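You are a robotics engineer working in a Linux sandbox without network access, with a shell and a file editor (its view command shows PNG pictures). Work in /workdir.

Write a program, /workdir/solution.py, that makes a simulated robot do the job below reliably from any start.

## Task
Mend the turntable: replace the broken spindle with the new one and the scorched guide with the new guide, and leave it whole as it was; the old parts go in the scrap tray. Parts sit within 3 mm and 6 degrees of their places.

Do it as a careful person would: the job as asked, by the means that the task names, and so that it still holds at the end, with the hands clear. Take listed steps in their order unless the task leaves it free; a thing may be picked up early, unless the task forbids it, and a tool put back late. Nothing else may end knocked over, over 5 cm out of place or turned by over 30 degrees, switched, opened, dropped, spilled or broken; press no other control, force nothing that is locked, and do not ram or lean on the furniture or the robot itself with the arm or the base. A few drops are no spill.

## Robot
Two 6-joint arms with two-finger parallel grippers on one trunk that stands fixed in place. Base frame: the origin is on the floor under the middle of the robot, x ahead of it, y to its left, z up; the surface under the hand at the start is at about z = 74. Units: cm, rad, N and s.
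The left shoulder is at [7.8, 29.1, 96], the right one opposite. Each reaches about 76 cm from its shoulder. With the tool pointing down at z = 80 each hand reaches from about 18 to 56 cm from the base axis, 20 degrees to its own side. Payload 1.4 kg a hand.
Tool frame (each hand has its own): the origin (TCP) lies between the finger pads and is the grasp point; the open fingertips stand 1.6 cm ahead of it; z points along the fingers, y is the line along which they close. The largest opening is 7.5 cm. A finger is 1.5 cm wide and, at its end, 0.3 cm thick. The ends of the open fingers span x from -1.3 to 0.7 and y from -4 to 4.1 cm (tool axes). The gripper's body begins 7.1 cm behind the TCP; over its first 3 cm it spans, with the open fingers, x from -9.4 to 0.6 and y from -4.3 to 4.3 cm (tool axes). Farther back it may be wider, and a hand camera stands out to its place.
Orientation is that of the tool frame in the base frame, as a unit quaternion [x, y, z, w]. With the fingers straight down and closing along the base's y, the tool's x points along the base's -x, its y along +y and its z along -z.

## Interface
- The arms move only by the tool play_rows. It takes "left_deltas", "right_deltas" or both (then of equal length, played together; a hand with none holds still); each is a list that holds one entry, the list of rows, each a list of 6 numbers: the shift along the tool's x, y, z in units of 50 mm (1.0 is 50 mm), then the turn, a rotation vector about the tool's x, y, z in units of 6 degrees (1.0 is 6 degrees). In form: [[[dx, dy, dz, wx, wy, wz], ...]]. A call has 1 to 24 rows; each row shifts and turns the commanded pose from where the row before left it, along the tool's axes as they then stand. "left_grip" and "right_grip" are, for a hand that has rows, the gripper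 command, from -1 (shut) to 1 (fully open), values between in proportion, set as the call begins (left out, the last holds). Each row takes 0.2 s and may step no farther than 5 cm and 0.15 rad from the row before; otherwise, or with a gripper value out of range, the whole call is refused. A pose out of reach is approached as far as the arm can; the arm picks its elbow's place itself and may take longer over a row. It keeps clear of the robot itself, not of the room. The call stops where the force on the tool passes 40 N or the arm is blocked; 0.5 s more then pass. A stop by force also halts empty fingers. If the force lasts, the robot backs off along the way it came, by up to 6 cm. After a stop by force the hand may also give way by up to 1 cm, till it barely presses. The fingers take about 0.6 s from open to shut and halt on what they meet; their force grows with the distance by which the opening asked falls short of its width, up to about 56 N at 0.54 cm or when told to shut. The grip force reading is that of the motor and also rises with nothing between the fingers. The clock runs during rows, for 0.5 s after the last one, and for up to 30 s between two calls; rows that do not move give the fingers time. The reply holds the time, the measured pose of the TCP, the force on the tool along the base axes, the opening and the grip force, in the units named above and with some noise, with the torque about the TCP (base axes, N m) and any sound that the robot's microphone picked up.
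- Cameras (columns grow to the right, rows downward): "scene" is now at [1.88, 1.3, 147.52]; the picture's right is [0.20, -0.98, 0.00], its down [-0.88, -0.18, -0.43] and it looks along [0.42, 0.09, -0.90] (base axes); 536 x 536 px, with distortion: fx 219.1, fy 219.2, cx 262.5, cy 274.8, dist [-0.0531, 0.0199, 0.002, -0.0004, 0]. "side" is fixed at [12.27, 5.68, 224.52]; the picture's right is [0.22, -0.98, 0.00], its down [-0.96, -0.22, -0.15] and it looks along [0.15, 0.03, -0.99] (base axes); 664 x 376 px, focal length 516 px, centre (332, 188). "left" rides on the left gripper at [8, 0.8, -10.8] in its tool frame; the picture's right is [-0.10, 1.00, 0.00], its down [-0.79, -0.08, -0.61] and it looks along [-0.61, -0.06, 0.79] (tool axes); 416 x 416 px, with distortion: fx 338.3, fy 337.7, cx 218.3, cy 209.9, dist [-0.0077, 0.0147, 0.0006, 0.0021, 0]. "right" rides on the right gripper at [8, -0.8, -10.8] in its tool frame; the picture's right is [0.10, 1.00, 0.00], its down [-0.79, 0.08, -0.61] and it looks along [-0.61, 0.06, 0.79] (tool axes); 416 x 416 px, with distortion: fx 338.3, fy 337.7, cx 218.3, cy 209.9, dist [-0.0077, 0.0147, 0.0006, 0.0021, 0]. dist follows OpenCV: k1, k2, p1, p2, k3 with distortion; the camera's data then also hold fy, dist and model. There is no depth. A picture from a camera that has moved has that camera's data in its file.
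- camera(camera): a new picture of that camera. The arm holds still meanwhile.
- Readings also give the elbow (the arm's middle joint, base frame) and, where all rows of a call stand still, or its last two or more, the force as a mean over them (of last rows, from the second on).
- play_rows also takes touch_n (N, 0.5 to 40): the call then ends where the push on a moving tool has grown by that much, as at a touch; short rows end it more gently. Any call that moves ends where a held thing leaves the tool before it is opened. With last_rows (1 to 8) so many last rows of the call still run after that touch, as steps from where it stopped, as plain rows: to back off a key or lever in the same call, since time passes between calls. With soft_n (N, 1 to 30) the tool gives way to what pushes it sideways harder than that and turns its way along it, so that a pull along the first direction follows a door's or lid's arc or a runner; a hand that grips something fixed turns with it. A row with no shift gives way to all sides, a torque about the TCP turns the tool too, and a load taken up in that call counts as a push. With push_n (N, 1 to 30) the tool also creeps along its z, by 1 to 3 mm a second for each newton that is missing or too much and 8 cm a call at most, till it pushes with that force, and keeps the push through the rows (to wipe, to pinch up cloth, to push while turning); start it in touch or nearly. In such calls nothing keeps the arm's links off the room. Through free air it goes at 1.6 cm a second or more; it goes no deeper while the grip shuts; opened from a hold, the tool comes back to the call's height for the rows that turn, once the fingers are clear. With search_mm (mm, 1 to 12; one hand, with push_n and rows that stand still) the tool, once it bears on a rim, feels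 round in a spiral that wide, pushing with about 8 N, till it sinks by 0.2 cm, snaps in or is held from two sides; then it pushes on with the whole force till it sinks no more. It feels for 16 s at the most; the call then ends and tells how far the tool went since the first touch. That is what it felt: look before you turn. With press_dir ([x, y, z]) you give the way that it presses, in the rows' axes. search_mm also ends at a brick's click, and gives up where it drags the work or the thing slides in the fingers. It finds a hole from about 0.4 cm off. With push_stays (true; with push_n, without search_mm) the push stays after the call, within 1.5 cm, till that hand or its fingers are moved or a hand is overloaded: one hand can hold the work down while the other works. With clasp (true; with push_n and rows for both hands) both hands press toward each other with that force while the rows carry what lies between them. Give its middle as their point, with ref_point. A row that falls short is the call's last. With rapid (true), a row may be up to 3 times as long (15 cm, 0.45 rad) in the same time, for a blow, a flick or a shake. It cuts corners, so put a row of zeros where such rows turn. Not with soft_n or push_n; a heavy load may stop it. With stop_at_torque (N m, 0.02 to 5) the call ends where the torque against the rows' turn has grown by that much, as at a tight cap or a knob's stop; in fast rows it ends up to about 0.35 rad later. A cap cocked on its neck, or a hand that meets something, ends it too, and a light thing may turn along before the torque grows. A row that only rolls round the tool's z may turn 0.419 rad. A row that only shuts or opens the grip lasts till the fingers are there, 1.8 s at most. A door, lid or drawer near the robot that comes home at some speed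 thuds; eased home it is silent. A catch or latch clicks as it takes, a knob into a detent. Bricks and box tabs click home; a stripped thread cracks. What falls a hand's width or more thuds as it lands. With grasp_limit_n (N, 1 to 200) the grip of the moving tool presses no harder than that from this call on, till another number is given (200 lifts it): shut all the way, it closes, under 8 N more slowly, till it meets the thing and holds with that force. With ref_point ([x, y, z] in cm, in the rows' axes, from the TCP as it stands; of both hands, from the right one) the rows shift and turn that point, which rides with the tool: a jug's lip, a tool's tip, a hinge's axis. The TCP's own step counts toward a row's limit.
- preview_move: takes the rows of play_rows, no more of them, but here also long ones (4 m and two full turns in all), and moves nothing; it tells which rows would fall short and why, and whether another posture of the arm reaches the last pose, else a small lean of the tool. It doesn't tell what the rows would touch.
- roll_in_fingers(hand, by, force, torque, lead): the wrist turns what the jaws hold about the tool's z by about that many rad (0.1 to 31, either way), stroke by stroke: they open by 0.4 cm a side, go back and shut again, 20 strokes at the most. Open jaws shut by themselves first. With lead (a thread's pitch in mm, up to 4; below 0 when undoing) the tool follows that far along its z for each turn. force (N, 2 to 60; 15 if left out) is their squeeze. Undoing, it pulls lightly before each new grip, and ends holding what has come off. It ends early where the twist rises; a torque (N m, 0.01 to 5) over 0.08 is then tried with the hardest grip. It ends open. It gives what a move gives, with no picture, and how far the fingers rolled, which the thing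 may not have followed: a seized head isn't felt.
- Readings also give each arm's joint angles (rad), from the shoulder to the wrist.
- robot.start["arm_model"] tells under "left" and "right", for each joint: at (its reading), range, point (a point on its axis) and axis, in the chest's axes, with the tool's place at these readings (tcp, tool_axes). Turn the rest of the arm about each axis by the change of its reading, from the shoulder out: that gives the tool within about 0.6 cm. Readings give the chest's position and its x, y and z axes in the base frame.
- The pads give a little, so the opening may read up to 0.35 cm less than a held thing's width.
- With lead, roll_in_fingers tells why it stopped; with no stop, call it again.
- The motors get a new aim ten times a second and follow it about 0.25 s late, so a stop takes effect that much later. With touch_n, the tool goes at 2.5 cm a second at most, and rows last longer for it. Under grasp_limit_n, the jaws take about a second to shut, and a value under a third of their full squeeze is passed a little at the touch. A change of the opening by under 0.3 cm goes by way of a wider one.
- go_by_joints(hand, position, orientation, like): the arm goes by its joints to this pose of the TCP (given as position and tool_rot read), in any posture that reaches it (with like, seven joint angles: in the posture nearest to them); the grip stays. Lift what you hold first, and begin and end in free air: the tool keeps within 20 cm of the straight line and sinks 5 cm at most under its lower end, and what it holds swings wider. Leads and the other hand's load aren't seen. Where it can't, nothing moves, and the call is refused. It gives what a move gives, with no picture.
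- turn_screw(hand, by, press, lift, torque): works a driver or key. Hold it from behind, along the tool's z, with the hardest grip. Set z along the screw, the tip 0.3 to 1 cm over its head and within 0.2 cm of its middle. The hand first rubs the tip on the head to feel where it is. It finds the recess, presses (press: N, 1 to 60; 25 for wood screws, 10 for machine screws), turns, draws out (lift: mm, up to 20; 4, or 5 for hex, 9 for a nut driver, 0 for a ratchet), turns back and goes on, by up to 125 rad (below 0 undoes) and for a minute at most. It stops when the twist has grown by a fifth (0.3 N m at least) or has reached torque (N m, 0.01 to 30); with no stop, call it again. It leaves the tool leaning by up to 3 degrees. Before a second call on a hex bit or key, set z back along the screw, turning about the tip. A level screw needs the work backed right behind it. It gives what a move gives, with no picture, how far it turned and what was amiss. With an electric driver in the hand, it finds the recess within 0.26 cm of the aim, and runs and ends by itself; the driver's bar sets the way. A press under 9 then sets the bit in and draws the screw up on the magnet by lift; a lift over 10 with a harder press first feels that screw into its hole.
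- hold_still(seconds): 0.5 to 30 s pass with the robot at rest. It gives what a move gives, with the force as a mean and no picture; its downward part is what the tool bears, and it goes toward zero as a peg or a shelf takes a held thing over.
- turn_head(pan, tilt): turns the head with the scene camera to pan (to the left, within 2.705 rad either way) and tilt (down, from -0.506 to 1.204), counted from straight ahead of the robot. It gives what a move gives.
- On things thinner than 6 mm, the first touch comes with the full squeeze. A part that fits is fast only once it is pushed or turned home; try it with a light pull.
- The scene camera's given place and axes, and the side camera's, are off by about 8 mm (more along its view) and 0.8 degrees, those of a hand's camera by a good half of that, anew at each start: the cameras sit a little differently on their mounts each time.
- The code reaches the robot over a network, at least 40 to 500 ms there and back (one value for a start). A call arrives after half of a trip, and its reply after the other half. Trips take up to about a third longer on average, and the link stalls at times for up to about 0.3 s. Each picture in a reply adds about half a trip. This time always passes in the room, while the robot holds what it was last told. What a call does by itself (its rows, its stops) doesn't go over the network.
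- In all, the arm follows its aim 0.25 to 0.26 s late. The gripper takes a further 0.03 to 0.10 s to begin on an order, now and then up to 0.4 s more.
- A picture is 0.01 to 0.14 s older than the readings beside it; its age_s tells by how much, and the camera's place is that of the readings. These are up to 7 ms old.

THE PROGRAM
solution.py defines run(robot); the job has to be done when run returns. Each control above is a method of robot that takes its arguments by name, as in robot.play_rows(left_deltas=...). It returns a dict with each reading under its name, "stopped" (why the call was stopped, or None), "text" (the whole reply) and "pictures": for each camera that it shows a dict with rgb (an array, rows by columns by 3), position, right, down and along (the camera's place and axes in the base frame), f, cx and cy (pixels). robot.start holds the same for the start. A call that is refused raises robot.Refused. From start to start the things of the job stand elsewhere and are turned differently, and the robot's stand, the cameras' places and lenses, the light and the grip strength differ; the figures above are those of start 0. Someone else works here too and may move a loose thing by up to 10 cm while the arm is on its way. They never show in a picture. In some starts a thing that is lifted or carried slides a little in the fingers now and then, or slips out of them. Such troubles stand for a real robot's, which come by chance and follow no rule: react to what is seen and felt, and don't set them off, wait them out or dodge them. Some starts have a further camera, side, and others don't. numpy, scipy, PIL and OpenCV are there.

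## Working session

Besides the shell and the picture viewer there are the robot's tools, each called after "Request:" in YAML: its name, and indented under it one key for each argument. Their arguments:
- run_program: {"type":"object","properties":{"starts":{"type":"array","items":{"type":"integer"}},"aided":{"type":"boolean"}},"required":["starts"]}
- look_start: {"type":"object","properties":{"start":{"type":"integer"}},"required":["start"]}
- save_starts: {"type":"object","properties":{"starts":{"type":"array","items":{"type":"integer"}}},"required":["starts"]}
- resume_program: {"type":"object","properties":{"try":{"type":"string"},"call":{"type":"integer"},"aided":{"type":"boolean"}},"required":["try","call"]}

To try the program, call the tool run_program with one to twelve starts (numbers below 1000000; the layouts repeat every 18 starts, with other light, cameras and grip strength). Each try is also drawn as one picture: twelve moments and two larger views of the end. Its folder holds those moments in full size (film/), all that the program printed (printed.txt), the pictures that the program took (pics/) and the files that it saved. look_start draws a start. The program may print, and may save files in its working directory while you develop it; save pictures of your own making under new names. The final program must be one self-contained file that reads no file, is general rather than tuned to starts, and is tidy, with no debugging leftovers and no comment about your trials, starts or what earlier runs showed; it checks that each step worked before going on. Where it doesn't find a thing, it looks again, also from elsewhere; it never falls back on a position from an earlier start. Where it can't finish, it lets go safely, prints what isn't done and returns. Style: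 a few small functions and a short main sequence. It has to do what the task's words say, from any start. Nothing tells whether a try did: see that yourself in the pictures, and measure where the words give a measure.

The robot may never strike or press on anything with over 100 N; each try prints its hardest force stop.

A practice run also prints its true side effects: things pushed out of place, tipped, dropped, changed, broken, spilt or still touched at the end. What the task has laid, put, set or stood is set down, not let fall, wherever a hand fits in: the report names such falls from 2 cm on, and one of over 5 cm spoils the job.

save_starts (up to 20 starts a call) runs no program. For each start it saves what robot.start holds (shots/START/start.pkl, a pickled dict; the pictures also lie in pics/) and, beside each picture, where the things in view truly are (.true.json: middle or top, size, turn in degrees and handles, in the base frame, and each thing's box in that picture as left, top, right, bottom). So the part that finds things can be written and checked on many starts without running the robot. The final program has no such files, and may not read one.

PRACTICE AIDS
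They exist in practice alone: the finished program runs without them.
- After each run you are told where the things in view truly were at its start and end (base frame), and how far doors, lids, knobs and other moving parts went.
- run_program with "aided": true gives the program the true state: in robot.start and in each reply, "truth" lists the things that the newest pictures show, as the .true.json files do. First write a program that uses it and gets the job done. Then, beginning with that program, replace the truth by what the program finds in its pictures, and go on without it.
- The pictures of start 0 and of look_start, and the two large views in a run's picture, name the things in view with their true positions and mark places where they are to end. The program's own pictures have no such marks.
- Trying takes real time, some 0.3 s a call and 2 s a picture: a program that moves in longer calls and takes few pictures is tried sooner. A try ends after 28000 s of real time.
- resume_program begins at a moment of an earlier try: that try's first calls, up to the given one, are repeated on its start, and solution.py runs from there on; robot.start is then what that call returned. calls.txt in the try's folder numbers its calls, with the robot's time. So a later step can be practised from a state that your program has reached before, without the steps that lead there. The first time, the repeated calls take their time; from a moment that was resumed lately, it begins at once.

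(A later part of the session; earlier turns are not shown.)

```bash
cd /workdir; cat src/g_bench.py src/h_things.py src/i_find.py
```

```text
# ---------------------------------------------------------------- moving about the bench

SIGHT = np.array([-0.42, 0.0, 0.9075])


class GiveUp(Exception):
    """The job cannot go on."""


class Bench:
    """Both arms and all things; finds ways and viewpoints that keep clear of them."""

    def __init__(self, robot):
        self.belief = Belief()
        self.left, self.right = Arm(robot, self.belief, "left"), Arm(robot, self.belief, "right")
        self.things, self.parts = [], []

    def add(self, kind, name):
        self.things.append(kind(self.belief, name))
        return self.things[-1]

    def other(self, arm):
        return self.left if arm is self.right else self.right

    def hand(self, arm):
        """Balls that stand for the hand and what it holds, in the tool's frame."""
        held = [placed(thing.local, thing.balls) for thing in self.things if thing.holder is arm]
        return np.concatenate([hand_balls(arm.opening), *held])

    def arm_balls(self, arm, pose, hand=None):
        """The hand and the forearm at a pose of the tool."""
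        joints = (arm.shoulder.local @ joint_frames(joint_angles(arm.from_shoulder(pose))))[:, :3, 3]
        forearm = balls(np.linspace((joints[2] + joints[3]) / 2, joints[3], 4), FOREARM_RADIUS)
        return np.r_[placed(pose, self.hand(arm) if hand is None else hand), forearm]

    def gap(self, arm, some_balls, but=()):
        """The least distance from the balls to anything but this arm and the things named."""
        points, radii, other = some_balls[:, :3], some_balls[:, 3], self.other(arm)
        found = [points[:, 2] - TABLE_Z, np.where(radii < FOREARM_RADIUS, distances(ROBOT_SOLIDS, points), np.inf)]
        others = [] if other in but else [self.arm_balls(other, other.pose) + [0, 0, 0, 1.5]]
        for thing in self.things:
            if thing.known and not thing.holder and thing not in but:
                if thing.solids:
                    found.append(distances(thing.solids, apply(inv(thing.pose), points)))
                else:
                    others.append(placed(thing.pose, thing.balls))
        found += [(cdist(points, group[:, :3]) - group[:, 3]).min(1) for group in others]
        return (np.min(found, 0) - radii).min()

    def allows(self, arm, pose, gap, room, hand=None, but=()):
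        return arm.room(pose) > room and self.gap(arm, self.arm_balls(arm, pose, hand), but) > gap

    def route(self, arm, start, goal, hand=None, but=()):
        """Stations of a free way to the goal, as low as will do, or None."""
        gap = min(1.5, *(self.gap(arm, self.arm_balls(arm, pose, hand), but) - 0.15 for pose in (start, goal)))
        room = min(0.03, arm.room(start) - 0.01)
        lowest = min(start[2, 3], goal[2, 3])
        heights = [lowest] + [height for height in (82, 84, 86, 88, 91, 95, 100) if height > lowest]
        for out, height, bow in product((0, 6, 12), heights, (None, 0, -5)):
            first, last = (arm.from_shoulder(self.lifted(arm, pose, height, out)) for pose in (start, goal))
            middle = [last] if bow is None else chord(first, last, bow)
            tools = [arm.from_shoulder(start), first, *middle, arm.from_shoulder(goal)]
            passed = [tool for a, b in zip(tools, tools[1:]) for tool in sweep(a, b, 1.5)]
            if all(self.allows(arm, arm.in_room(tool), gap, room, hand, but) for tool in passed[3::6] + passed):
                return [arm.in_room(tool) for tool in tools[1:]]
        return None

    @staticmethod
    def lifted(arm, pose, height, out):
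        ahead = np.clip(36 - pose[0, 3], 0, out)
        pose = shift(ahead, 0, max(0, height - pose[2, 3])) @ pose
        swing = turn("z", heading(pose[:3, 3] - SHOULDERS[arm.side]))
        pivot = shift(pose[:3, 3]) @ swing
        leaning = [pivot @ turn("y", -rad(lean)) @ inv(pivot) @ pose for lean in (0, 10, 20, 30)]
        return next((tool for tool in leaning[:1 if arm.load[1] else 4] if arm.room(tool) > 0.08), pose)

    def travel(self, arm, goal, step=3.0):
        way = self.route(arm, arm.pose, goal)
        return way is not None and arm.move(*way, step=step)

    def viewpoints(self, arm, point, distance, elevation=65, azimuth=0):
        """Tool poses from which the hand's camera sees the point, those nearest to the wish first."""
        ahead = heading(point - SHOULDERS[arm.side])
        wishes = product(range(-120, 121, 15), (-30, -20, -10, 0, 10), (0.7, 0.85, 1, 1.2, 1.45), (0, -25, 25))
        for aside, higher, farther, roll in sorted(wishes, key=lambda w: norm(np.subtract(w, (0, 0, 1, 0))
                                                                              / (45, 12, 0.25, 25))):
            view = (turn("z", ahead + rad(azimuth + aside)) @ turn("y", rad(elevation + higher - 65)) @ FINGERS_DOWN
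                    @ from_twist(np.r_[0, 0, 0, SIGHT * rad(roll)]))
            pose = shift(point) @ view @ shift(-arm.mount[:3, 3] - SIGHT * distance * farther)
            ray = np.linspace(apply(pose, arm.mount[:3, 3]), point + 0.3 * UP, 30)
            if self.allows(arm, pose, 2.0, 0.12) and self.gap(arm, balls(ray, 0.0), self.parts) > 0:
                yield pose

    def face(self, arm, point, distance, elevation=65, azimuth=0):
        """Turns the hand's camera toward a point."""
        poses = self.viewpoints(arm, point, distance, elevation, azimuth)
        return any(self.travel(arm, pose) for pose in islice(poses, 8))

    def park(self, arm):
        pose = shift(32, 42 * arm.outward, 97) @ turn("z", rad(25) * arm.outward) @ FINGERS_DOWN
        return near(arm.pose, pose, 3, 10) or self.travel(arm, pose)

    def look(self, arm):
        """A picture from the hand's camera, with both hands masked out."""
        picture = arm.look()
        if arm.opening > FULL_OPENING - 0.1:
            observe(picture, arm.fingers, lambda eye: finger_outline(arm.opening), picture.free)
        blank_hand(picture.free, picture, inv(arm.camera.local), arm.opening)
        other = self.other(arm)
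        tool = inv(arm.camera.pose) @ other.pose
        for x, y, z, radius in placed(inv(arm.camera.pose), self.arm_balls(other, other.pose)):
            if z > 3 and radius > 1.4 and np.hypot(x, y) < 1.5 * z:
                centre = np.round(picture.pixels(np.array([x, y, z]))).astype(int)
                cv2.circle(picture.free, centre.tolist(), int(radius * picture.focal[0] / z), 0, -1)
        if tool[2, 3] > 12:
            blank_fingers(picture.free, picture, tool, other.opening, 5)
        return picture

    def unhidden(self, picture, thing, level):
        """The part of the picture in which nothing known hides what lies at this level."""
        free = picture.free.copy()
        for other in self.things:
            if other.known and other is not thing:
                hulls = [apply(other.pose, corners(solid)) for solid in other.solids]
                for hull in hulls or [ball[:3] + circle(ball[3], 0, 8) for ball in placed(other.pose, other.balls)]:
                    above = apply(inv(picture.camera.pose), np.maximum(hull, [-np.inf, -np.inf, level]))
                    if hull[:, 2].max() > level + 0.3 and above[:, 2].min() > 1:
                        blank(free, picture, above, 2)
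        return free


# ---------------------------------------------------------------- the things of the job

PAD = np.array([0.0, 0.0, 0.6])
TIP_CORNERS = np.array([[0.69, 0.0, 1.39], [-0.39, 0.0, 1.39]])
PLATTER_SEAT, GUIDE_SEAT, SPINDLE_SEAT = up(3.27), up(0.2), up(1.38) @ turn("z", -np.pi / 2)
Grasp = namedtuple("Grasp", "tool opening widths cost")


def pinch(lean):
    """A tool that points down, leaning about its closing line, with its lowest corner at z = 0."""
    tool = turn("y", -rad(lean)) @ FINGERS_DOWN @ shift(-PAD)
    return up(-apply(tool, TIP_CORNERS)[:, 2].min()) @ tool


def radial_grasps(angles, radius, z, leans, opening, widths, slant=0, cost=0.0):
    """Grasps that close along a radius, with the hand facing either way round."""
    return [Grasp(turn("z", rad(angle)) @ shift(radius, 0, z) @ turn("y", rad(slant)) @ turn("z", rad(way)) @ pinch(lean),
                  opening, widths, cost + (abs(lean - 12) / 60) ** 2)
            for angle, way, lean in product(angles, (90, -90), leans)]


def moved(pose, grasps):
    return [grasp._replace(tool=pose @ grasp.tool) for grasp in grasps]


def glass_rim(eye, z, channel=DARK):
    """The platter shows a dark line along those parts of its rim that are seen about from above."""
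    edges = outline(circle(12.19, z, 180), channel)
    rays = eye - edges.points
    slant = np.arctan2(-(rays * edges.points)[:, :2].sum(1) / 12.19, rays[:, 2])
    return only(edges, (slant > rad(-23)) & (slant < rad(32)))


class Base(Thing):
    """Its frame lies on the hub, 5 cm over the table, with x toward the back wall."""
    solids = (box((-15.3, 15.3), (-15.1, 15.1), (-5, 0.0)), box((14.5, 15.3), (-15.1, 15.1), (0, 4.6)),
              box((-15.3, -9.3), (-15.1, 15.1), (-5, 0.4)), box((9.3, 15), (-15.1, 15.1), (-5, 0.4)),
              box((-15, 15), (9.3, 15.1), (-5, 0.4)), box((-15, 15), (-15.1, -9.3), (-5, 0.4)),
              box((-15, 15), (14.7, 15.1), (-5, 0.9)), box((-15, 15), (-15.1, -14.7), (-5, 0.9)),
              box((-13, 13), (-17.2, 17.2), (-5, -4.6)), box((21, 60), (-30, 38), (-5, 24)))
    rests, cell, distance, covered = spins(up(5), -45, 46, 3), 0.4, 46, True

    def shape(self, eye):
        parts = [outline([[-14.52, 14, 0.36], [-14.52, -14, 0.36]], PALE)]
        for side in (1, -1):
            z = 0.89 if eye[1] * side > 14.75 else 0.31
            parts.append(outline([[14 * side, 14.75 * side, z], [-14 * side, 14.75 * side, z]], PALE))
        edges = joined(*parts)
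        if self.covered:
            through = edges.points + (eye - edges.points) * 2.8 / eye[2]
            return joined(only(edges, norm(through[:, :2], axis=1) > 12.7), glass_rim(eye, PLATTER_SEAT[2, 3]))
        return joined(edges, outline(circle(9.27, 0.46, 120)[::-1], PALE), outline(circle(0.8, 0.16, 24), DARK),
                      outline(circle(0.2, 0.18, 10) + [0, -3.1, 0], RED))


class Tray(Thing):
    solids = (box((-11.5, 11.5), (-12.5, 12.5), (-3, -2.6)),
              *(box((x - 0.25, x + 0.25), (-12.5, 12.5), (-3, 0)) for x in (-11.3, 11.3)),
              *(box((-11.5, 11.5), (y - 0.25, y + 0.25), (-3, 0)) for y in (-12.3, 12.3)))
    rests, cell, distance = spins(up(3), -90, 90, 3), 0.5, 40

    def shape(self, eye):
        return silhouette(eye, [corners(box((-11.5, 11.5), (-12.5, 12.5), (-3, 0)))], RED, 0.8)


class Block(Thing):
    solids = (cylinder(2.8, (-1.6, 0)),)
    rests, cell, distance = [up(1.6)], 0.15, 24

    def shape(self, eye):
        return joined(outline(circle(2.8, 0, 48), ANY), outline(circle(0.75, 0, 24), DARK))


class Part(Thing):
    """A thing to be carried: it has grasps, a force to hold it with and a weight."""
    weight, cell, hover, press, on_edge = 0.0, 0.15, 1.0, 1.0, up(2.3)
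    lift = 3.0

    def droop(self, opening):
        return 0.0


class Spindle(Part):
    """Its frame lies on top of the head, with x toward the lobe that has the red dot."""
    lobe = np.r_[circle(2.46, 0, 4, -0.39, 0.39), circle(2.66, -0.54, 4, -0.386, 0.386),
                 prism(np.array([[1, 0.8, 0], [1, -0.8, 0]]), 0.22)]
    pieces = [prism(circle(1.36, 0, 30), 0.22), prism(circle(0.64, 0, 16), 2.65), *three(lobe)]
    dot = np.array([1.82, 0, 0])
    balls = np.r_[balls(np.concatenate(three([[2.1, 0.5, -0.2], [2.1, -0.5, -0.2], [1, 0, -0.2]])), 0.55),
                  balls([[0, 0, -0.3], [0, 0, -1.2], [0, 0, -2.1]], 0.65)]
    lying = up(1.95) @ turn("y", rad(-58))
    on_edge, on_head = up(2.2) @ turn("y", rad(-85)), turn("y", np.pi)
    rests = spins(up(2.78), 0, 120, 8) + spins(lying, 0, 360, 10) + spins(on_head, 0, 120, 8)
    along_lobe = radial_grasps((0, 120, 240), 0.62, -1.0, range(-18, 43, 6), 5.6, (3.3, 4.5))
    across_lobes = moved(shift(-0.4, 0, 0), radial_grasps([90], 0, -1.0, range(-54, 61, 6), 7.0, (4.6, 5.5), cost=0.25))
    by_stem = moved(on_head, radial_grasps((30, 90, 150), 0, 1.0, range(-60, 61, 10), 3.2, (0.9, 1.6), cost=0.5))
    grasps = along_lobe + across_lobes + moved(turn("z", rad(120)), across_lobes) + moved(turn("z", rad(240)), across_lobes) + by_stem
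    radius, distance, force, hover, press = 2.7, 22, 25, 1.9, 4.0

    def shapes(self):
        return self.shape, partial(self.shape, channel=ANY)

    def shape(self, eye, channel=PALE):
        edges = silhouette(eye, self.pieces, channel, 0.2)
        return joined(edges, outline(circle(0.2, 0, 10) + self.dot, RED)) if eye[2] > 0.3 * norm(eye) else edges

    def orient(self, picture):
        spots = apply(self.pose, three(np.r_[circle(0.08, 0, 7), circle(0.45, 0, 7)] + self.dot))
        red = sample(picture.channels[RED], picture.locate(spots))
        marks = red[:, :8].mean(1) - red[:, 8:].max(1)
        if marks.max() > 0.2:
            self.spin(rad(120) * marks.argmax())
        return marks.max() > 0.2 or tilt(self.pose) > rad(150)


class BrokenSpindle(Spindle):
    grasps = [grasp._replace(widths=(0.7 * grasp.widths[0], grasp.widths[1])) for grasp in Spindle.grasps]

    def orient(self, picture):
        return super().orient(picture) or self.point[2] < TABLE_Z + 5

    def shape(self, eye, channel=DARK):
        """The ends of the two lobes without the dot are chipped, and so left out."""
        edges = super().shape(eye, channel)
        return only(edges, (norm(edges.points[:, :2], axis=1) < 2.1) | (edges.points[:, 0] > 0.5))


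class Guide(Part):
    """Its frame lies in the middle of the band, with x toward a wheel."""
    band = [prism(np.r_[circle(7.14, 0.4, 2, a, a + rad(12)), circle(7.52, 0.4, 2, a, a + rad(12))], 0.8)
            for a in rad(np.arange(0, 360, 12))]
    wheels = three(apply(turn("y", np.pi / 2), prism(circle(0.68, 8.27, 16), 0.55)))
    balls = np.r_[balls(circle(7.4, 0, 48), 0.45), balls(circle(7.8, 0, 3), 0.7)]
    rests, distance = spins(up(0.7), 0, 120, 4), 30
    grasps = radial_grasps([a for a in range(0, 360, 10) if 30 <= a % 120 <= 90], 7.33, -0.05, range(0, 37, 12),
                           1.9, (0.12, 0.9))
    radius, force = 8.3, 30

    def shapes(self):
        return self.shape, self.plain_shape

    def shape(self, eye):
        return joined(outline(circle(7.52, 0.4, 60), PALE, 1), outline(circle(7.14, 0.4, 60)[::-1], PALE, 1),
                      silhouette(eye, self.wheels, DARK, 0.2, self.band))

    def plain_shape(self, eye):
        return joined(silhouette(eye, self.band, ANY, 0.8, self.wheels), silhouette(eye, self.wheels, ANY, 0.2, self.band))


class ScorchedGuide(Guide):
    def shape(self, eye):
        edges = self.plain_shape(eye)
        return Outline(edges.points, -edges.tangents, np.full(len(edges.points), PALE))


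class Platter(Part):
    """Its frame lies level with the top of the rim. Its balls reach lower than it does, as it may droop."""
    solids = (cylinder(12.2, (-1.2, 0)), cylinder(11.6, (-2.3, -1.2)))
    balls = np.r_[balls(circle(11.0, -1.4, 36), 1.4), balls(circle(8.2, -2.1, 24), 1.4), balls(circle(2, -1.7, 6), 1.4)]
    rests, distance = [up(2.3)], 34
    grasps = radial_grasps(range(0, 360, 15), 11.35, -1.33, range(0, 25, 12), 2.4, (0.2, 0.95), slant=30)
    radius, force, weight, lift = 12.2, 200, 7.0, 4.2

    def shapes(self):
        return self.shape, partial(self.shape, channel=ANY)

    def shape(self, eye, channel=DARK):
        return glass_rim(eye, 0, channel)

    def droop(self, opening):
        """The sloping rim wedges between the fingers: the wider they stay, the lower its far side hangs."""
        return rad(37) * (opening - 0.5)


# ---------------------------------------------------------------- finding things

SEARCH = ((0, 0), (0, -16), (0, 16), (14, 0), (-10, 0), (10, -30), (10, 30))
VIEWS = ((1.0, 68, 0), (1.0, 60, 50), (1.0, 60, -50), (1.5, 75, 0), (1.2, 50, 100), (1.2, 50, -100))


class Finder(Bench):
    """Knows the things of the job and finds them with the hands' cameras."""

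    def __init__(self, robot):
        super().__init__(robot)
        self.base, self.tray, self.block = self.add(Base, "base"), self.add(Tray, "scrap tray"), self.add(Block, "drilled block")
        self.platter = self.add(Platter, "glass platter")
        self.old_spindle, self.new_spindle = self.add(BrokenSpindle, "broken spindle"), self.add(Spindle, "new spindle")
        self.old_guide, self.new_guide = self.add(ScorchedGuide, "scorched guide"), self.add(Guide, "new guide")
        self.parts = [thing for thing in self.things if isinstance(thing, Part)]
        self.guess = Thing(self.belief, "guess")

    def see(self, picture, thing):
        """Whether the picture shows the thing about where it is believed to be."""
        covered = thing is self.base and self.base.covered
        free = picture.free if covered else self.unhidden(picture, thing, thing.point[2] + 0.4)
        return thing.known and any(observe(picture, thing, shape, free) for shape in thing.shapes())

    def spot(self, picture, thing, centre, reach, surface=TABLE_Z):
        """Whether the picture shows the thing resting on the surface anywhere near the centre."""
        rests = [up(surface) @ rest for rest in thing.rests]
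        centre = np.r_[centre[:2], rests[0][2, 3]]
        free = self.unhidden(picture, thing, centre[2] + 0.4)
        doubt = spread([1.5, 1.5, 0.05], [0.1, 0.1, 4])
        if thing in self.parts:
            doubt = spread([0.6, 0.6, 0.15], [1.5, 1.5, 5]) if surface == TABLE_Z else spread(0.6, 5)
        for shape in thing.shapes():
            def fit(pose):
                self.guess.put(pose, doubt)
                return measure(picture, self.guess, shape, free)[0], pose

            fits = map(fit, likely_poses(picture, free, shape, rests, centre, reach, thing.cell))
            best, pose = max(fits, key=lambda found: found[0].count * found[0].share)
            if best.share > thing.share + 0.05 and best.count > 0.3 * len(shape(inv(best.pose)[:3, 3]).points):
                thing.put(pose, doubt)
                return observe(picture, thing, shape, free)
        return False

    def views(self, arm, point, distance):
        """Pictures of a point from one side after another."""
        for farther, elevation, azimuth in VIEWS:
            if self.face(arm, point, distance * farther, elevation, azimuth):
                yield self.look(arm)

    def identify(self, picture, thing, centre):
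        """Whether the picture shows the thing, where it was or else on the table, the base or the tray."""
        surfaces = [TABLE_Z] + [TABLE_Z + 5.1, TABLE_Z + 0.8] * (thing.known and thing in self.parts)
        found = self.see(picture, thing) or any(self.spot(picture, thing, centre, 18, z) for z in surfaces)
        return found and thing.orient(picture)

    def find(self, thing, point=None, arm=None, patience=len(SEARCH)):
        """Looks for a thing round the point or where it was last, then farther off."""
        point = thing.point if point is None else point
        for count, (x, y) in enumerate(SEARCH[:patience]):
            place = point + [x, y, 0]
            looker = arm or (self.left if place[1] > self.base.point[1] + 3 else self.right)
            self.park(self.other(looker))
            distance = thing.distance + 12 * (count > 0 or not thing.known) * (thing.distance < 35)
            if any(self.identify(picture, thing, place) for picture in islice(self.views(looker, place, distance), 2 if count else 6)):
                return True
            arm = None
        return False

    def require(self, thing, *where):
        if not self.find(thing, *where):
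            raise GiveUp(f"the {thing.name} is not to be seen")

    def calibrate(self, arm):
        """Views of the base from several sides show how far the arm's readings are off."""
        self.park(self.other(arm))
        shown = filter(lambda picture: self.see(picture, self.base), self.views(arm, self.base.point, 40))
        if len(list(islice(shown, 3))) < 2:
            raise GiveUp(f"the {arm.side} camera does not show the base")

    def survey(self):
        """Finds the base, the tray and the block."""
        for arm in (self.left, self.right):
            self.look(arm)
        self.require(self.base, np.array([40, 0, TABLE_Z + 5]), self.left)
        self.platter.put(self.base.pose @ PLATTER_SEAT, spread(0.3, 1))
        self.calibrate(self.right)
        self.require(self.tray, apply(self.base.pose, [0, -30, -3]))
        self.find(self.block, apply(self.base.pose, [-12, -26, -3]), patience=1)
        self.calibrate(self.left)
        self.base.covered = False
        for part, seat in ((self.platter, PLATTER_SEAT), (self.old_guide, GUIDE_SEAT), (self.old_spindle, SPINDLE_SEAT)):
            part.put(self.base.pose @ seat, spread([0.3, 0.3, 0.05], [0.3, 0.3, 2]))

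    def free_place(self, arm, middle, radius, wish):
        """Looks round the middle for the place nearest to the wish that has so much bare table about it."""
        grid = level_grid(np.r_[middle[:2], TABLE_Z], 36, 1.0)
        bare, wood = np.zeros(grid.shape[:2], np.uint8), None
        for x, y in ((0, 0), (-8, 12), (10, 12), (16, -4), (-10, -4), (2, 20)):
            if self.face(arm, middle + [x, y * arm.outward, 0], 48, 60):
                picture = self.look(arm)
                pixels = picture.locate(grid)
                seen = sample(self.unhidden(picture, None, TABLE_Z), pixels) > 0.99
                red, green, blue = cv2.split(np.log(sample(picture.channels[ANY], pixels) + 0.05))
                tint = np.dstack([red - blue, red - green, green / 3])
                wood = np.median(tint[seen & (norm(grid - middle, axis=2) < 15)], 0) if wood is None else wood
                bare[seen & (norm(tint - wood, axis=2) < 0.2)] = 1
                places = grid[cv2.distanceTransform(np.pad(bare, 1), cv2.DIST_L2, 5)[1:-1, 1:-1] > radius]
                if len(places) > 10:
                    return places[norm(places[:, :2] - wish[:2], axis=1).argmin()]
        raise GiveUp("there is no room on the table")
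```

```bash
cd /workdir; cat src/j_handle.py src/k_main.py; cat dev/rec.py dev/z0.py dev/ed.py
```

```text
# ---------------------------------------------------------------- picking and placing

LEAST_ROOM = 0.12
Plan = namedtuple("Plan", "arm grasp goal")


class Retry(Exception):
    """A step did not work and is to be begun again."""


def need(condition, trouble):
    if not condition:
        raise Retry(trouble)


def in_fingers(tool, cm, degrees):
    """Doubt about a part's pose, given along and about the axes of the tool that holds it."""
    slopes = adjoint(tool @ shift(PAD))
    return slopes @ spread(cm, degrees) @ slopes.T


def hand_fits(bench, arm, part, pose, grasp):
    """Whether the open hand has room at a part with this pose; toward the fingertips it needs less."""
    tool = pose @ grasp.tool
    hand = bench.arm_balls(arm, tool, hand_balls(grasp.opening))
    hand[:, 3] += np.minimum(0.1 * norm(hand[:, :3] - tool[:3, 3], axis=1), 1.3) - 0.35
    return bench.gap(arm, hand, [part, bench.other(arm)]) > 0


def can_carry(bench, part, plan):
    hand = np.r_[hand_balls(plan.grasp.widths[1]), placed(inv(plan.grasp.tool), part.balls)]
    ends = [up(part.lift) @ pose @ plan.grasp.tool for pose in (part.pose, plan.goal)]
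    return bench.route(plan.arm, *ends, hand, [part, bench.other(plan.arm)]) is not None


def ways_to_hold(bench, part, pose, goals, arms):
    """Arms and grasps that suit both the pose and a goal, those that leave the joints most room first."""
    options = []
    turns = [norm(to_twist(inv(pose) @ goal)[3:]) for goal in goals]
    for (rank, arm), grasp in product(enumerate(arms), part.grasps):
        room = min(arm.room(pose @ grasp.tool), 0.5)
        if room > LEAST_ROOM and hand_fits(bench, arm, part, pose, grasp):
            for goal, angle in zip(goals, turns):
                least = min(room, arm.room(goal @ grasp.tool))
                if least > LEAST_ROOM:
                    options.append((grasp.cost + 0.02 * angle + 0.2 * rank - least, Plan(arm, grasp, goal)))
    plans = (plan for _, plan in sorted(options, key=lambda option: option[0]))
    return (plan for plan in plans if hand_fits(bench, plan.arm, part, plan.goal, plan.grasp))


def make_plan(bench, part, goals, arms):
    plans = islice(ways_to_hold(bench, part, part.pose, goals, arms), 30)
    return next((plan for plan in plans if can_carry(bench, part, plan)), None)


class Transfer:
    """One hand takes one part from where it lies to a goal."""

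    def __init__(self, bench, part, plan):
        self.bench, self.part, self.origin = bench, part, part.pose
        self.arm, self.grasp, self.goal = plan
        self.helper, self.free_trim = bench.other(self.arm), self.arm.trim
        self.watchers = [self.helper] if part is bench.platter else [self.arm, self.helper]

    def holds(self):
        return self.part.holder is self.arm and self.grasp.widths[0] < self.arm.opening < self.grasp.widths[1]

    def check(self):
        need(self.holds(), "it is not between the fingers")

    def reach(self):
        """Brings the open fingers round the part, looking on the way whether it is still there."""
        bench, arm, part, tool = self.bench, self.arm, self.part, self.grasp.tool
        arm.grip(self.grasp.opening)
        need(bench.travel(arm, part.pose @ tool @ up(-4.5)), "there is no way to it")
        for back in (1.8, 0):
            need(arm not in self.watchers or bench.see(bench.look(arm), part), "it has been moved")
            arm.settle(part.pose @ tool @ up(-back), 0.2, tries=3, step=0.6)
        need(near(arm.pose, part.pose @ tool, 0.6, 3), "the hand is blocked")

    def pick(self):
        arm, part, tool = self.arm, self.part, self.grasp.tool
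        self.reach()
        self.origin, self.free_trim = part.pose, arm.trim
        arm.grip(0, part.force)
        start = arm.pose
        caught = from_twist(to_twist(inv(start) @ part.pose @ tool) * [1, 0, 1, 0, 1, 0])
        part.put(start @ caught @ inv(tool), in_fingers(tool, [0.25, 0.1, 0.25], 3), arm)
        self.check()
        arm.load = (apply(part.local, -1.5 * UP), part.weight)
        for height in (0.6 * part.lift,) * bool(part.weight) + tuple(part.lift + np.arange(3)):
            outward = np.sign(tool[:2, 1] @ tool[:2, 3])
            part.anchor = caught @ shift(PAD) @ turn("x", -outward * part.droop(arm.opening)) @ shift(-PAD) @ inv(tool)
            self.move(up(height) @ self.origin, step=0.4)
            if height >= part.lift and part.point[2] > self.origin[2, 3] + part.lift - 1:
                return
        raise Retry("it does not come loose")

    def watch(self, looker, *landmarks):
        """Sees how the part sits in the fingers, allowing for a slide if it is not where it was."""
        picture = self.bench.look(looker)
        for thing in landmarks:
            self.bench.see(picture, thing)
        for cm, degrees in ((0.03, 0.3), ([0.3, 0.1, 0.3], [3, 6, 3]), ([0.6, 0.2, 0.6], [8, 18, 8])):
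            self.part.loosen(in_fingers(inv(self.part.local), cm, degrees))
            if self.bench.see(picture, self.part):
                return True
        return False

    def move(self, pose, **options):
        self.arm.move(pose @ inv(self.part.local), **options)
        self.check()

    def carry(self, pose):
        arrived = self.bench.travel(self.arm, pose @ inv(self.part.local), 1.5 if self.part.weight else 2.0)
        self.check()
        need(arrived, "there is no way to carry it")

    def align(self, seat, height):
        """Holds the part over its seat on the base until the pictures show it there."""
        base = self.bench.base
        for count, looker in enumerate(islice(cycle(self.watchers[::-1]), 8)):
            self.watch(looker, base)
            goal = up(height) @ base.pose @ seat
            if not near(self.part.pose, goal, 0.25, 1.2) or norm((self.part.point - goal[:3, 3])[:2]) > 0.1:
                self.move(goal, step=0.4)
            elif count:
                break

    def lower(self, goal, press=1.0):
        self.move(goal, step=0.25, press=press)

    def release(self):
        """Lets the support take the part over, opens the fingers and draws them away."""
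        arm, part, pose = self.arm, self.part, self.arm.pose
        if part.holder:
            part.put(part.pose, spread(0.4, 3))
        if arm.load[1]:
            arm.load, arm.trim = NO_LOAD, self.free_trim
            arm.move(pose, press=0)
        arm.grip(self.grasp.opening)
        arm.move(pose @ up(-2.5), up(3) @ pose @ up(-3.5), step=0.6)


# ---------------------------------------------------------------- the job

ATTEMPTS = 4


class Job(Finder):
    """The steps of the repair; each is repeated until the pictures show it done."""

    def bring(self, part, arrived, goals, arms, set_down):
        """Takes the part to one of the goals, by way of the bare table if no grasp suits both ends."""
        for _ in range(ATTEMPTS):
            self.require(part)
            if arrived():
                return
            poses = goals()
            plan, finish = make_plan(self, part, poses, arms), set_down
            if plan is None:
                plan, finish = self.plan_regrasp(part, poses, arms), self.lay
            transfer = Transfer(self, part, plan)
            try:
                finish(transfer)
            except Retry as trouble:
                print(f"{part.name}: {trouble}; trying again")
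                self.let_go(transfer)
        raise GiveUp(f"the {part.name} does not get to its place")

    def plan_regrasp(self, part, goals, arms):
        """A plan that stands the part on the table so that it can be taken on, or at least tips it over."""
        wish = apply(self.base.pose, [-12, 34 * arms[0].outward, -5])
        place = shift(self.free_place(arms[0], wish, part.radius + 2, wish))
        stands = spins(place @ part.rests[0], 0, 360, 15)
        choices = [[pose for pose in stands if any(ways_to_hold(self, part, pose, goals, arms))]]
        if tilt(part.pose) > rad(20):
            choices += [stands, spins(place @ part.on_edge, 0, 360, 15)]
        plan = next(filter(None, (make_plan(self, part, poses, arms) for poses in choices)), None)
        if plan is None:
            raise GiveUp(f"no hand can take the {part.name}")
        return plan

    def let_go(self, transfer):
        """Puts a part that is still held back where it was taken from, and frees the hand."""
        if transfer.holds():
            with suppress(Retry):
                transfer.carry(up(transfer.part.lift) @ transfer.origin)
                transfer.lower(transfer.origin)
        transfer.release()

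    def take(self, transfer):
        """Picks the part up and carries it to above its goal."""
        part, watcher = transfer.part, transfer.watchers[0]
        self.park(transfer.helper)
        transfer.pick()
        if watcher is transfer.arm or any(self.face(watcher, part.point, *view) for view in ((38, 58), (60, 45))):
            transfer.watch(watcher, *[self.base] * (watcher is transfer.helper))
        transfer.carry(up(part.lift) @ transfer.goal)

    def lay(self, transfer):
        self.take(transfer)
        if transfer.arm in transfer.watchers:
            transfer.watch(transfer.arm)
        transfer.move(up(1.2) @ transfer.goal, step=0.5)
        transfer.lower(transfer.goal)
        transfer.release()

    def fit(self, seat, transfer):
        part = transfer.part
        self.take(transfer)
        self.face(transfer.helper, part.point - 2 * UP, part.distance + 4, 58)
        transfer.align(seat, part.hover)
        transfer.lower(self.base.pose @ seat, part.press)
        need(near(part.pose, self.base.pose @ seat, 0.7, 8), "it does not go home")
        transfer.release()

    def set_platter_aside(self):
        self.require(self.new_guide, apply(self.base.pose, [0, 30, -4]))

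        def goals():
            place = self.free_place(self.left, apply(self.base.pose, [0, 48, -5]), Platter.radius + 1.8, [38, 45])
            return spins(shift(place) @ Platter.rests[0], 0, 360, 10)

        self.bring(self.platter, lambda: self.platter.point[2] < TABLE_Z + 3, goals, [self.left], self.lay)

    def scrap(self, part):
        def arrived():
            return (np.abs(apply(inv(self.tray.pose) @ part.pose, part.balls[:, :3])) < [11.3, 12.3, 3]).all()

        def goals():
            return spins(self.tray.pose @ up(-2.6) @ part.rests[0], 0, 360, 15)

        self.require(self.tray)
        self.bring(part, arrived, goals, [self.right, self.left], self.lay)

    def install(self, part, seat, turns, arms):
        def seats():
            return [seat @ turn("z", rad(angle)) for angle in turns]

        def arrived():
            return any(near(part.pose, self.base.pose @ place, 0.25, 4) for place in seats())

        def fit(transfer):
            self.fit(min(seats(), key=lambda place: norm(to_twist(inv(transfer.goal) @ self.base.pose @ place))), transfer)

        self.bring(part, arrived, lambda: [self.base.pose @ place for place in seats()], arms, fit)

    def replace_spindle(self):
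        self.scrap(self.old_spindle)
        self.require(self.new_spindle, apply(self.base.pose, [-14, -27, -3]))
        self.install(self.new_spindle, SPINDLE_SEAT, [0], [self.right, self.left])

    def find_old_guide(self):
        if not any(self.see(picture, self.base) and self.spot(picture, self.old_guide, self.base.point, 1.0, self.base.point[2] - 0.5)
                   for picture in self.views(self.right, self.base.point, 30)):
            raise GiveUp("the scorched guide is not to be seen")
        self.guide_seat = GUIDE_SEAT @ turn("z", yaw(inv(self.base.pose) @ self.old_guide.pose))

    def replace_guide(self):
        self.scrap(self.old_guide)
        self.install(self.new_guide, self.guide_seat, [0, 120, 240], [self.left, self.right])

    def put_platter_back(self):
        self.install(self.platter, PLATTER_SEAT, [0], [self.left, self.right])


def run(robot):
    job = Job(robot)
    for step in (job.survey, job.set_platter_aside, job.find_old_guide, job.replace_spindle, job.replace_guide, job.put_platter_back):
        step()

import pickle, time
np.set_printoptions(precision=2, suppress=True, linewidth=190)
import builtins
_out=open('dbg.txt','w')
def dprint(*a): builtins.print(*a,file=_out,flush=True)
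def print(*a): builtins.print(*a);dprint('>>',*a)
SNAP=globals().get('SNAP')
BENCH=[]
def plain(v): return isinstance(v,(np.ndarray,float,int,bool,str,np.generic,type(None))) or type(v) in (tuple,list) and all(map(plain,v))
def objects(b):
    O={'bench':b,'belief':b.belief}
    for a in (b.left,b.right):
        O[a.side]=a
        for k,v in vars(a).items():
            if isinstance(v,Unknown): O[a.side+k]=v
    for t in b.things: O[t.name]=t
    return O
def snapshot(b):
    return pickle.dumps({n:{k:(('arm',v.side) if isinstance(v,Arm) else v) for k,v in vars(o).items() if (plain(v) or isinstance(v,Arm)) and k not in ('balls','solids','rests')} for n,o in objects(b).items()})
def restore(b):
    if not SNAP: return False
    import base64,zlib
    D=pickle.loads(zlib.decompress(base64.b64decode(SNAP)))
    for n,o in objects(b).items():
        for k,v in D.get(n,{}).items():
            if n=='belief':
                cur=getattr(o,k);cur[tuple(slice(0,m) for m in v.shape)]=v
            else: setattr(o,k,getattr(b,v[1]) if type(v) is tuple and len(v)==2 and isinstance(v[0],str) and v[0]=='arm' else v)
    return True
_binit=Bench.__init__
def binit(self,r): _binit(self,r);BENCH.append(self)
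Bench.__init__=binit
class Rec:
    def __init__(s,r):
        s._r=r;s.start=dict(r.start);s.log=[('start',{},s.start)];s.Refused=r.Refused;s.last=r.start;s.truth={};s.note(r.start);s.snaps={};s.n0=globals().get('CALL0',0)
        if s.start['t']>1:
            if not SNAP:
                for h in ('left','right'): s.start.update(r.go_by_joints(hand=h,position=s.start[h+'_position'],orientation=s.start[h+'_tool_rot']));s.n0+=1
            s.start['pictures']={h:r.camera(camera=h)['pictures'][h] for h in ('left','right')};s.n0+=2
        s.log+=[('none',{},{})]*s.n0
    def note(s,o): s.truth.update({t['name']:t for t in o.get('truth',[])})
    def snap(s):
        if BENCH: s.snaps[len(s.log)-1]=snapshot(BENCH[0])
    def __getattr__(s,n):
        def f(**k):
            o=getattr(s._r,n)(**k);s.log.append((n,k,o));s.last=o;s.note(o);return o
        return f
    def save(s):
        s.snap();pickle.dump(s.log,open('log.pkl','wb'));pickle.dump(s.snaps,open('snaps.pkl','wb'))
    def tr(s,*names):
        for t in s.last.get('truth',[]):
            if t['name'] in names: dprint('    TRUE',t['name'],t['centre'],'yaw',t['yaw'],'tilt',t['tilt'],t['foot_top_z'])
def run(robot):
    r=Rec(robot)
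    try: main(r)
    except Exception as e:
        import traceback;dprint(traceback.format_exc());print('EXC',repr(e)[:200])
    finally: r.save()
DBG={'n':0,'obs':[]}
def pstr(P): return '%s yaw %.1f tilt %.1f'%(P[:3,3],np.degrees(yaw(P)),np.degrees(tilt(P)))
_measure,_observe,_look,_move=measure,observe,Arm.look,Arm.move
def measure(*a):
    out=_measure(*a);DBG['m']=out;return out
def observe(picture,thing,shape,free):
    ok=_observe(picture,thing,shape,free);fit,(sl,prior,ch,post)=DBG['m'];E=shape(inv(fit.pose)[:3,3]);usual=shape==getattr(thing,'shape',shape)
    DBG['obs'].append(dict(n=picture.n,name=thing.name,ok=ok,fit=fit.pose,share=fit.share,cam=picture.camera.pose,pose=thing.pose,prior=prior,change=ch,pts=E.points,free=np.packbits(free>.5),usual=usual))
    tr={t['name']:t for t in picture.truth}.get(thing.name)
    if thing.name!='fingers': dprint('   pic',picture.n,picture.camera.holder.side[0],thing.name,('OK' if ok else 'NO')+'*'*(not usual),'%.2f/%d chi %.0f'%(fit.share,fit.count,ch@inv(prior)@ch),pstr(thing.pose),'TRUE %s %s %s'%(tr['centre'],tr['yaw'],tr['tilt']) if tr else '')
    return ok
def look_(self):
    p=_look(self);p.n=len(self.robot.log)-1;p.truth=self.robot.last.get('truth',[]);self.robot.last['cam']=self.camera.pose;self.robot.last['mount']=self.camera.local;self.robot.last['opening']=self.opening;self.robot.log[0][2]['obs']=DBG['obs'];return p
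def move_(self,*g,**k):
    self.robot.snap();ok=_move(self,*g,**k);e=to_twist(self.pose@inv(g[-1]));o=self.robot.last
    dprint('#%d t%.0f'%(len(self.robot.log)-1,o['t']),self.side[0],'to',g[-1][:3,3].round(1),'err',self.pose[:3,3]-g[-1][:3,3],np.degrees(e[3:]).round(1),'trim %.0f'%(abs(self.trim).max()*1e3),'Fz',o[self.side+'_contact_force'][2],'w',self.opening,k.get('press',''),'' if ok else 'STOP %s'%self.robot.log[-2][2].get('stopped'),o.get('heard') or '',*([(1e3*x).round().astype(int) for x in (joint_angles(self.command)-self.angles,-self.torques(self.angles)[1]/STIFFNESS)] if self.load[1] else []))
    return ok
Arm.look,Arm.move=look_,move_
def main(r):
    b=Job(r);steps=[b.survey,b.set_platter_aside,b.find_old_guide,b.replace_spindle,b.replace_guide,b.put_platter_back]
    b.stage=0;restore(b)
    for i in range(b.stage,len(steps)):
        b.stage=i;dprint('=====',steps[i].__name__,len(r.log)-1);steps[i]()
def sub(f,a,b):
    f='/workdir/'+f;s=open(f).read();assert a in s,(f,a);open(f,'w').write(s.replace(a,b,1))
def cut(f,a,b,new=''):
    f='/workdir/'+f;s=open(f).read();i=s.index(a);j=s.index(b,i+1) if b else len(s);open(f,'w').write(s[:i]+new+s[j:])
```

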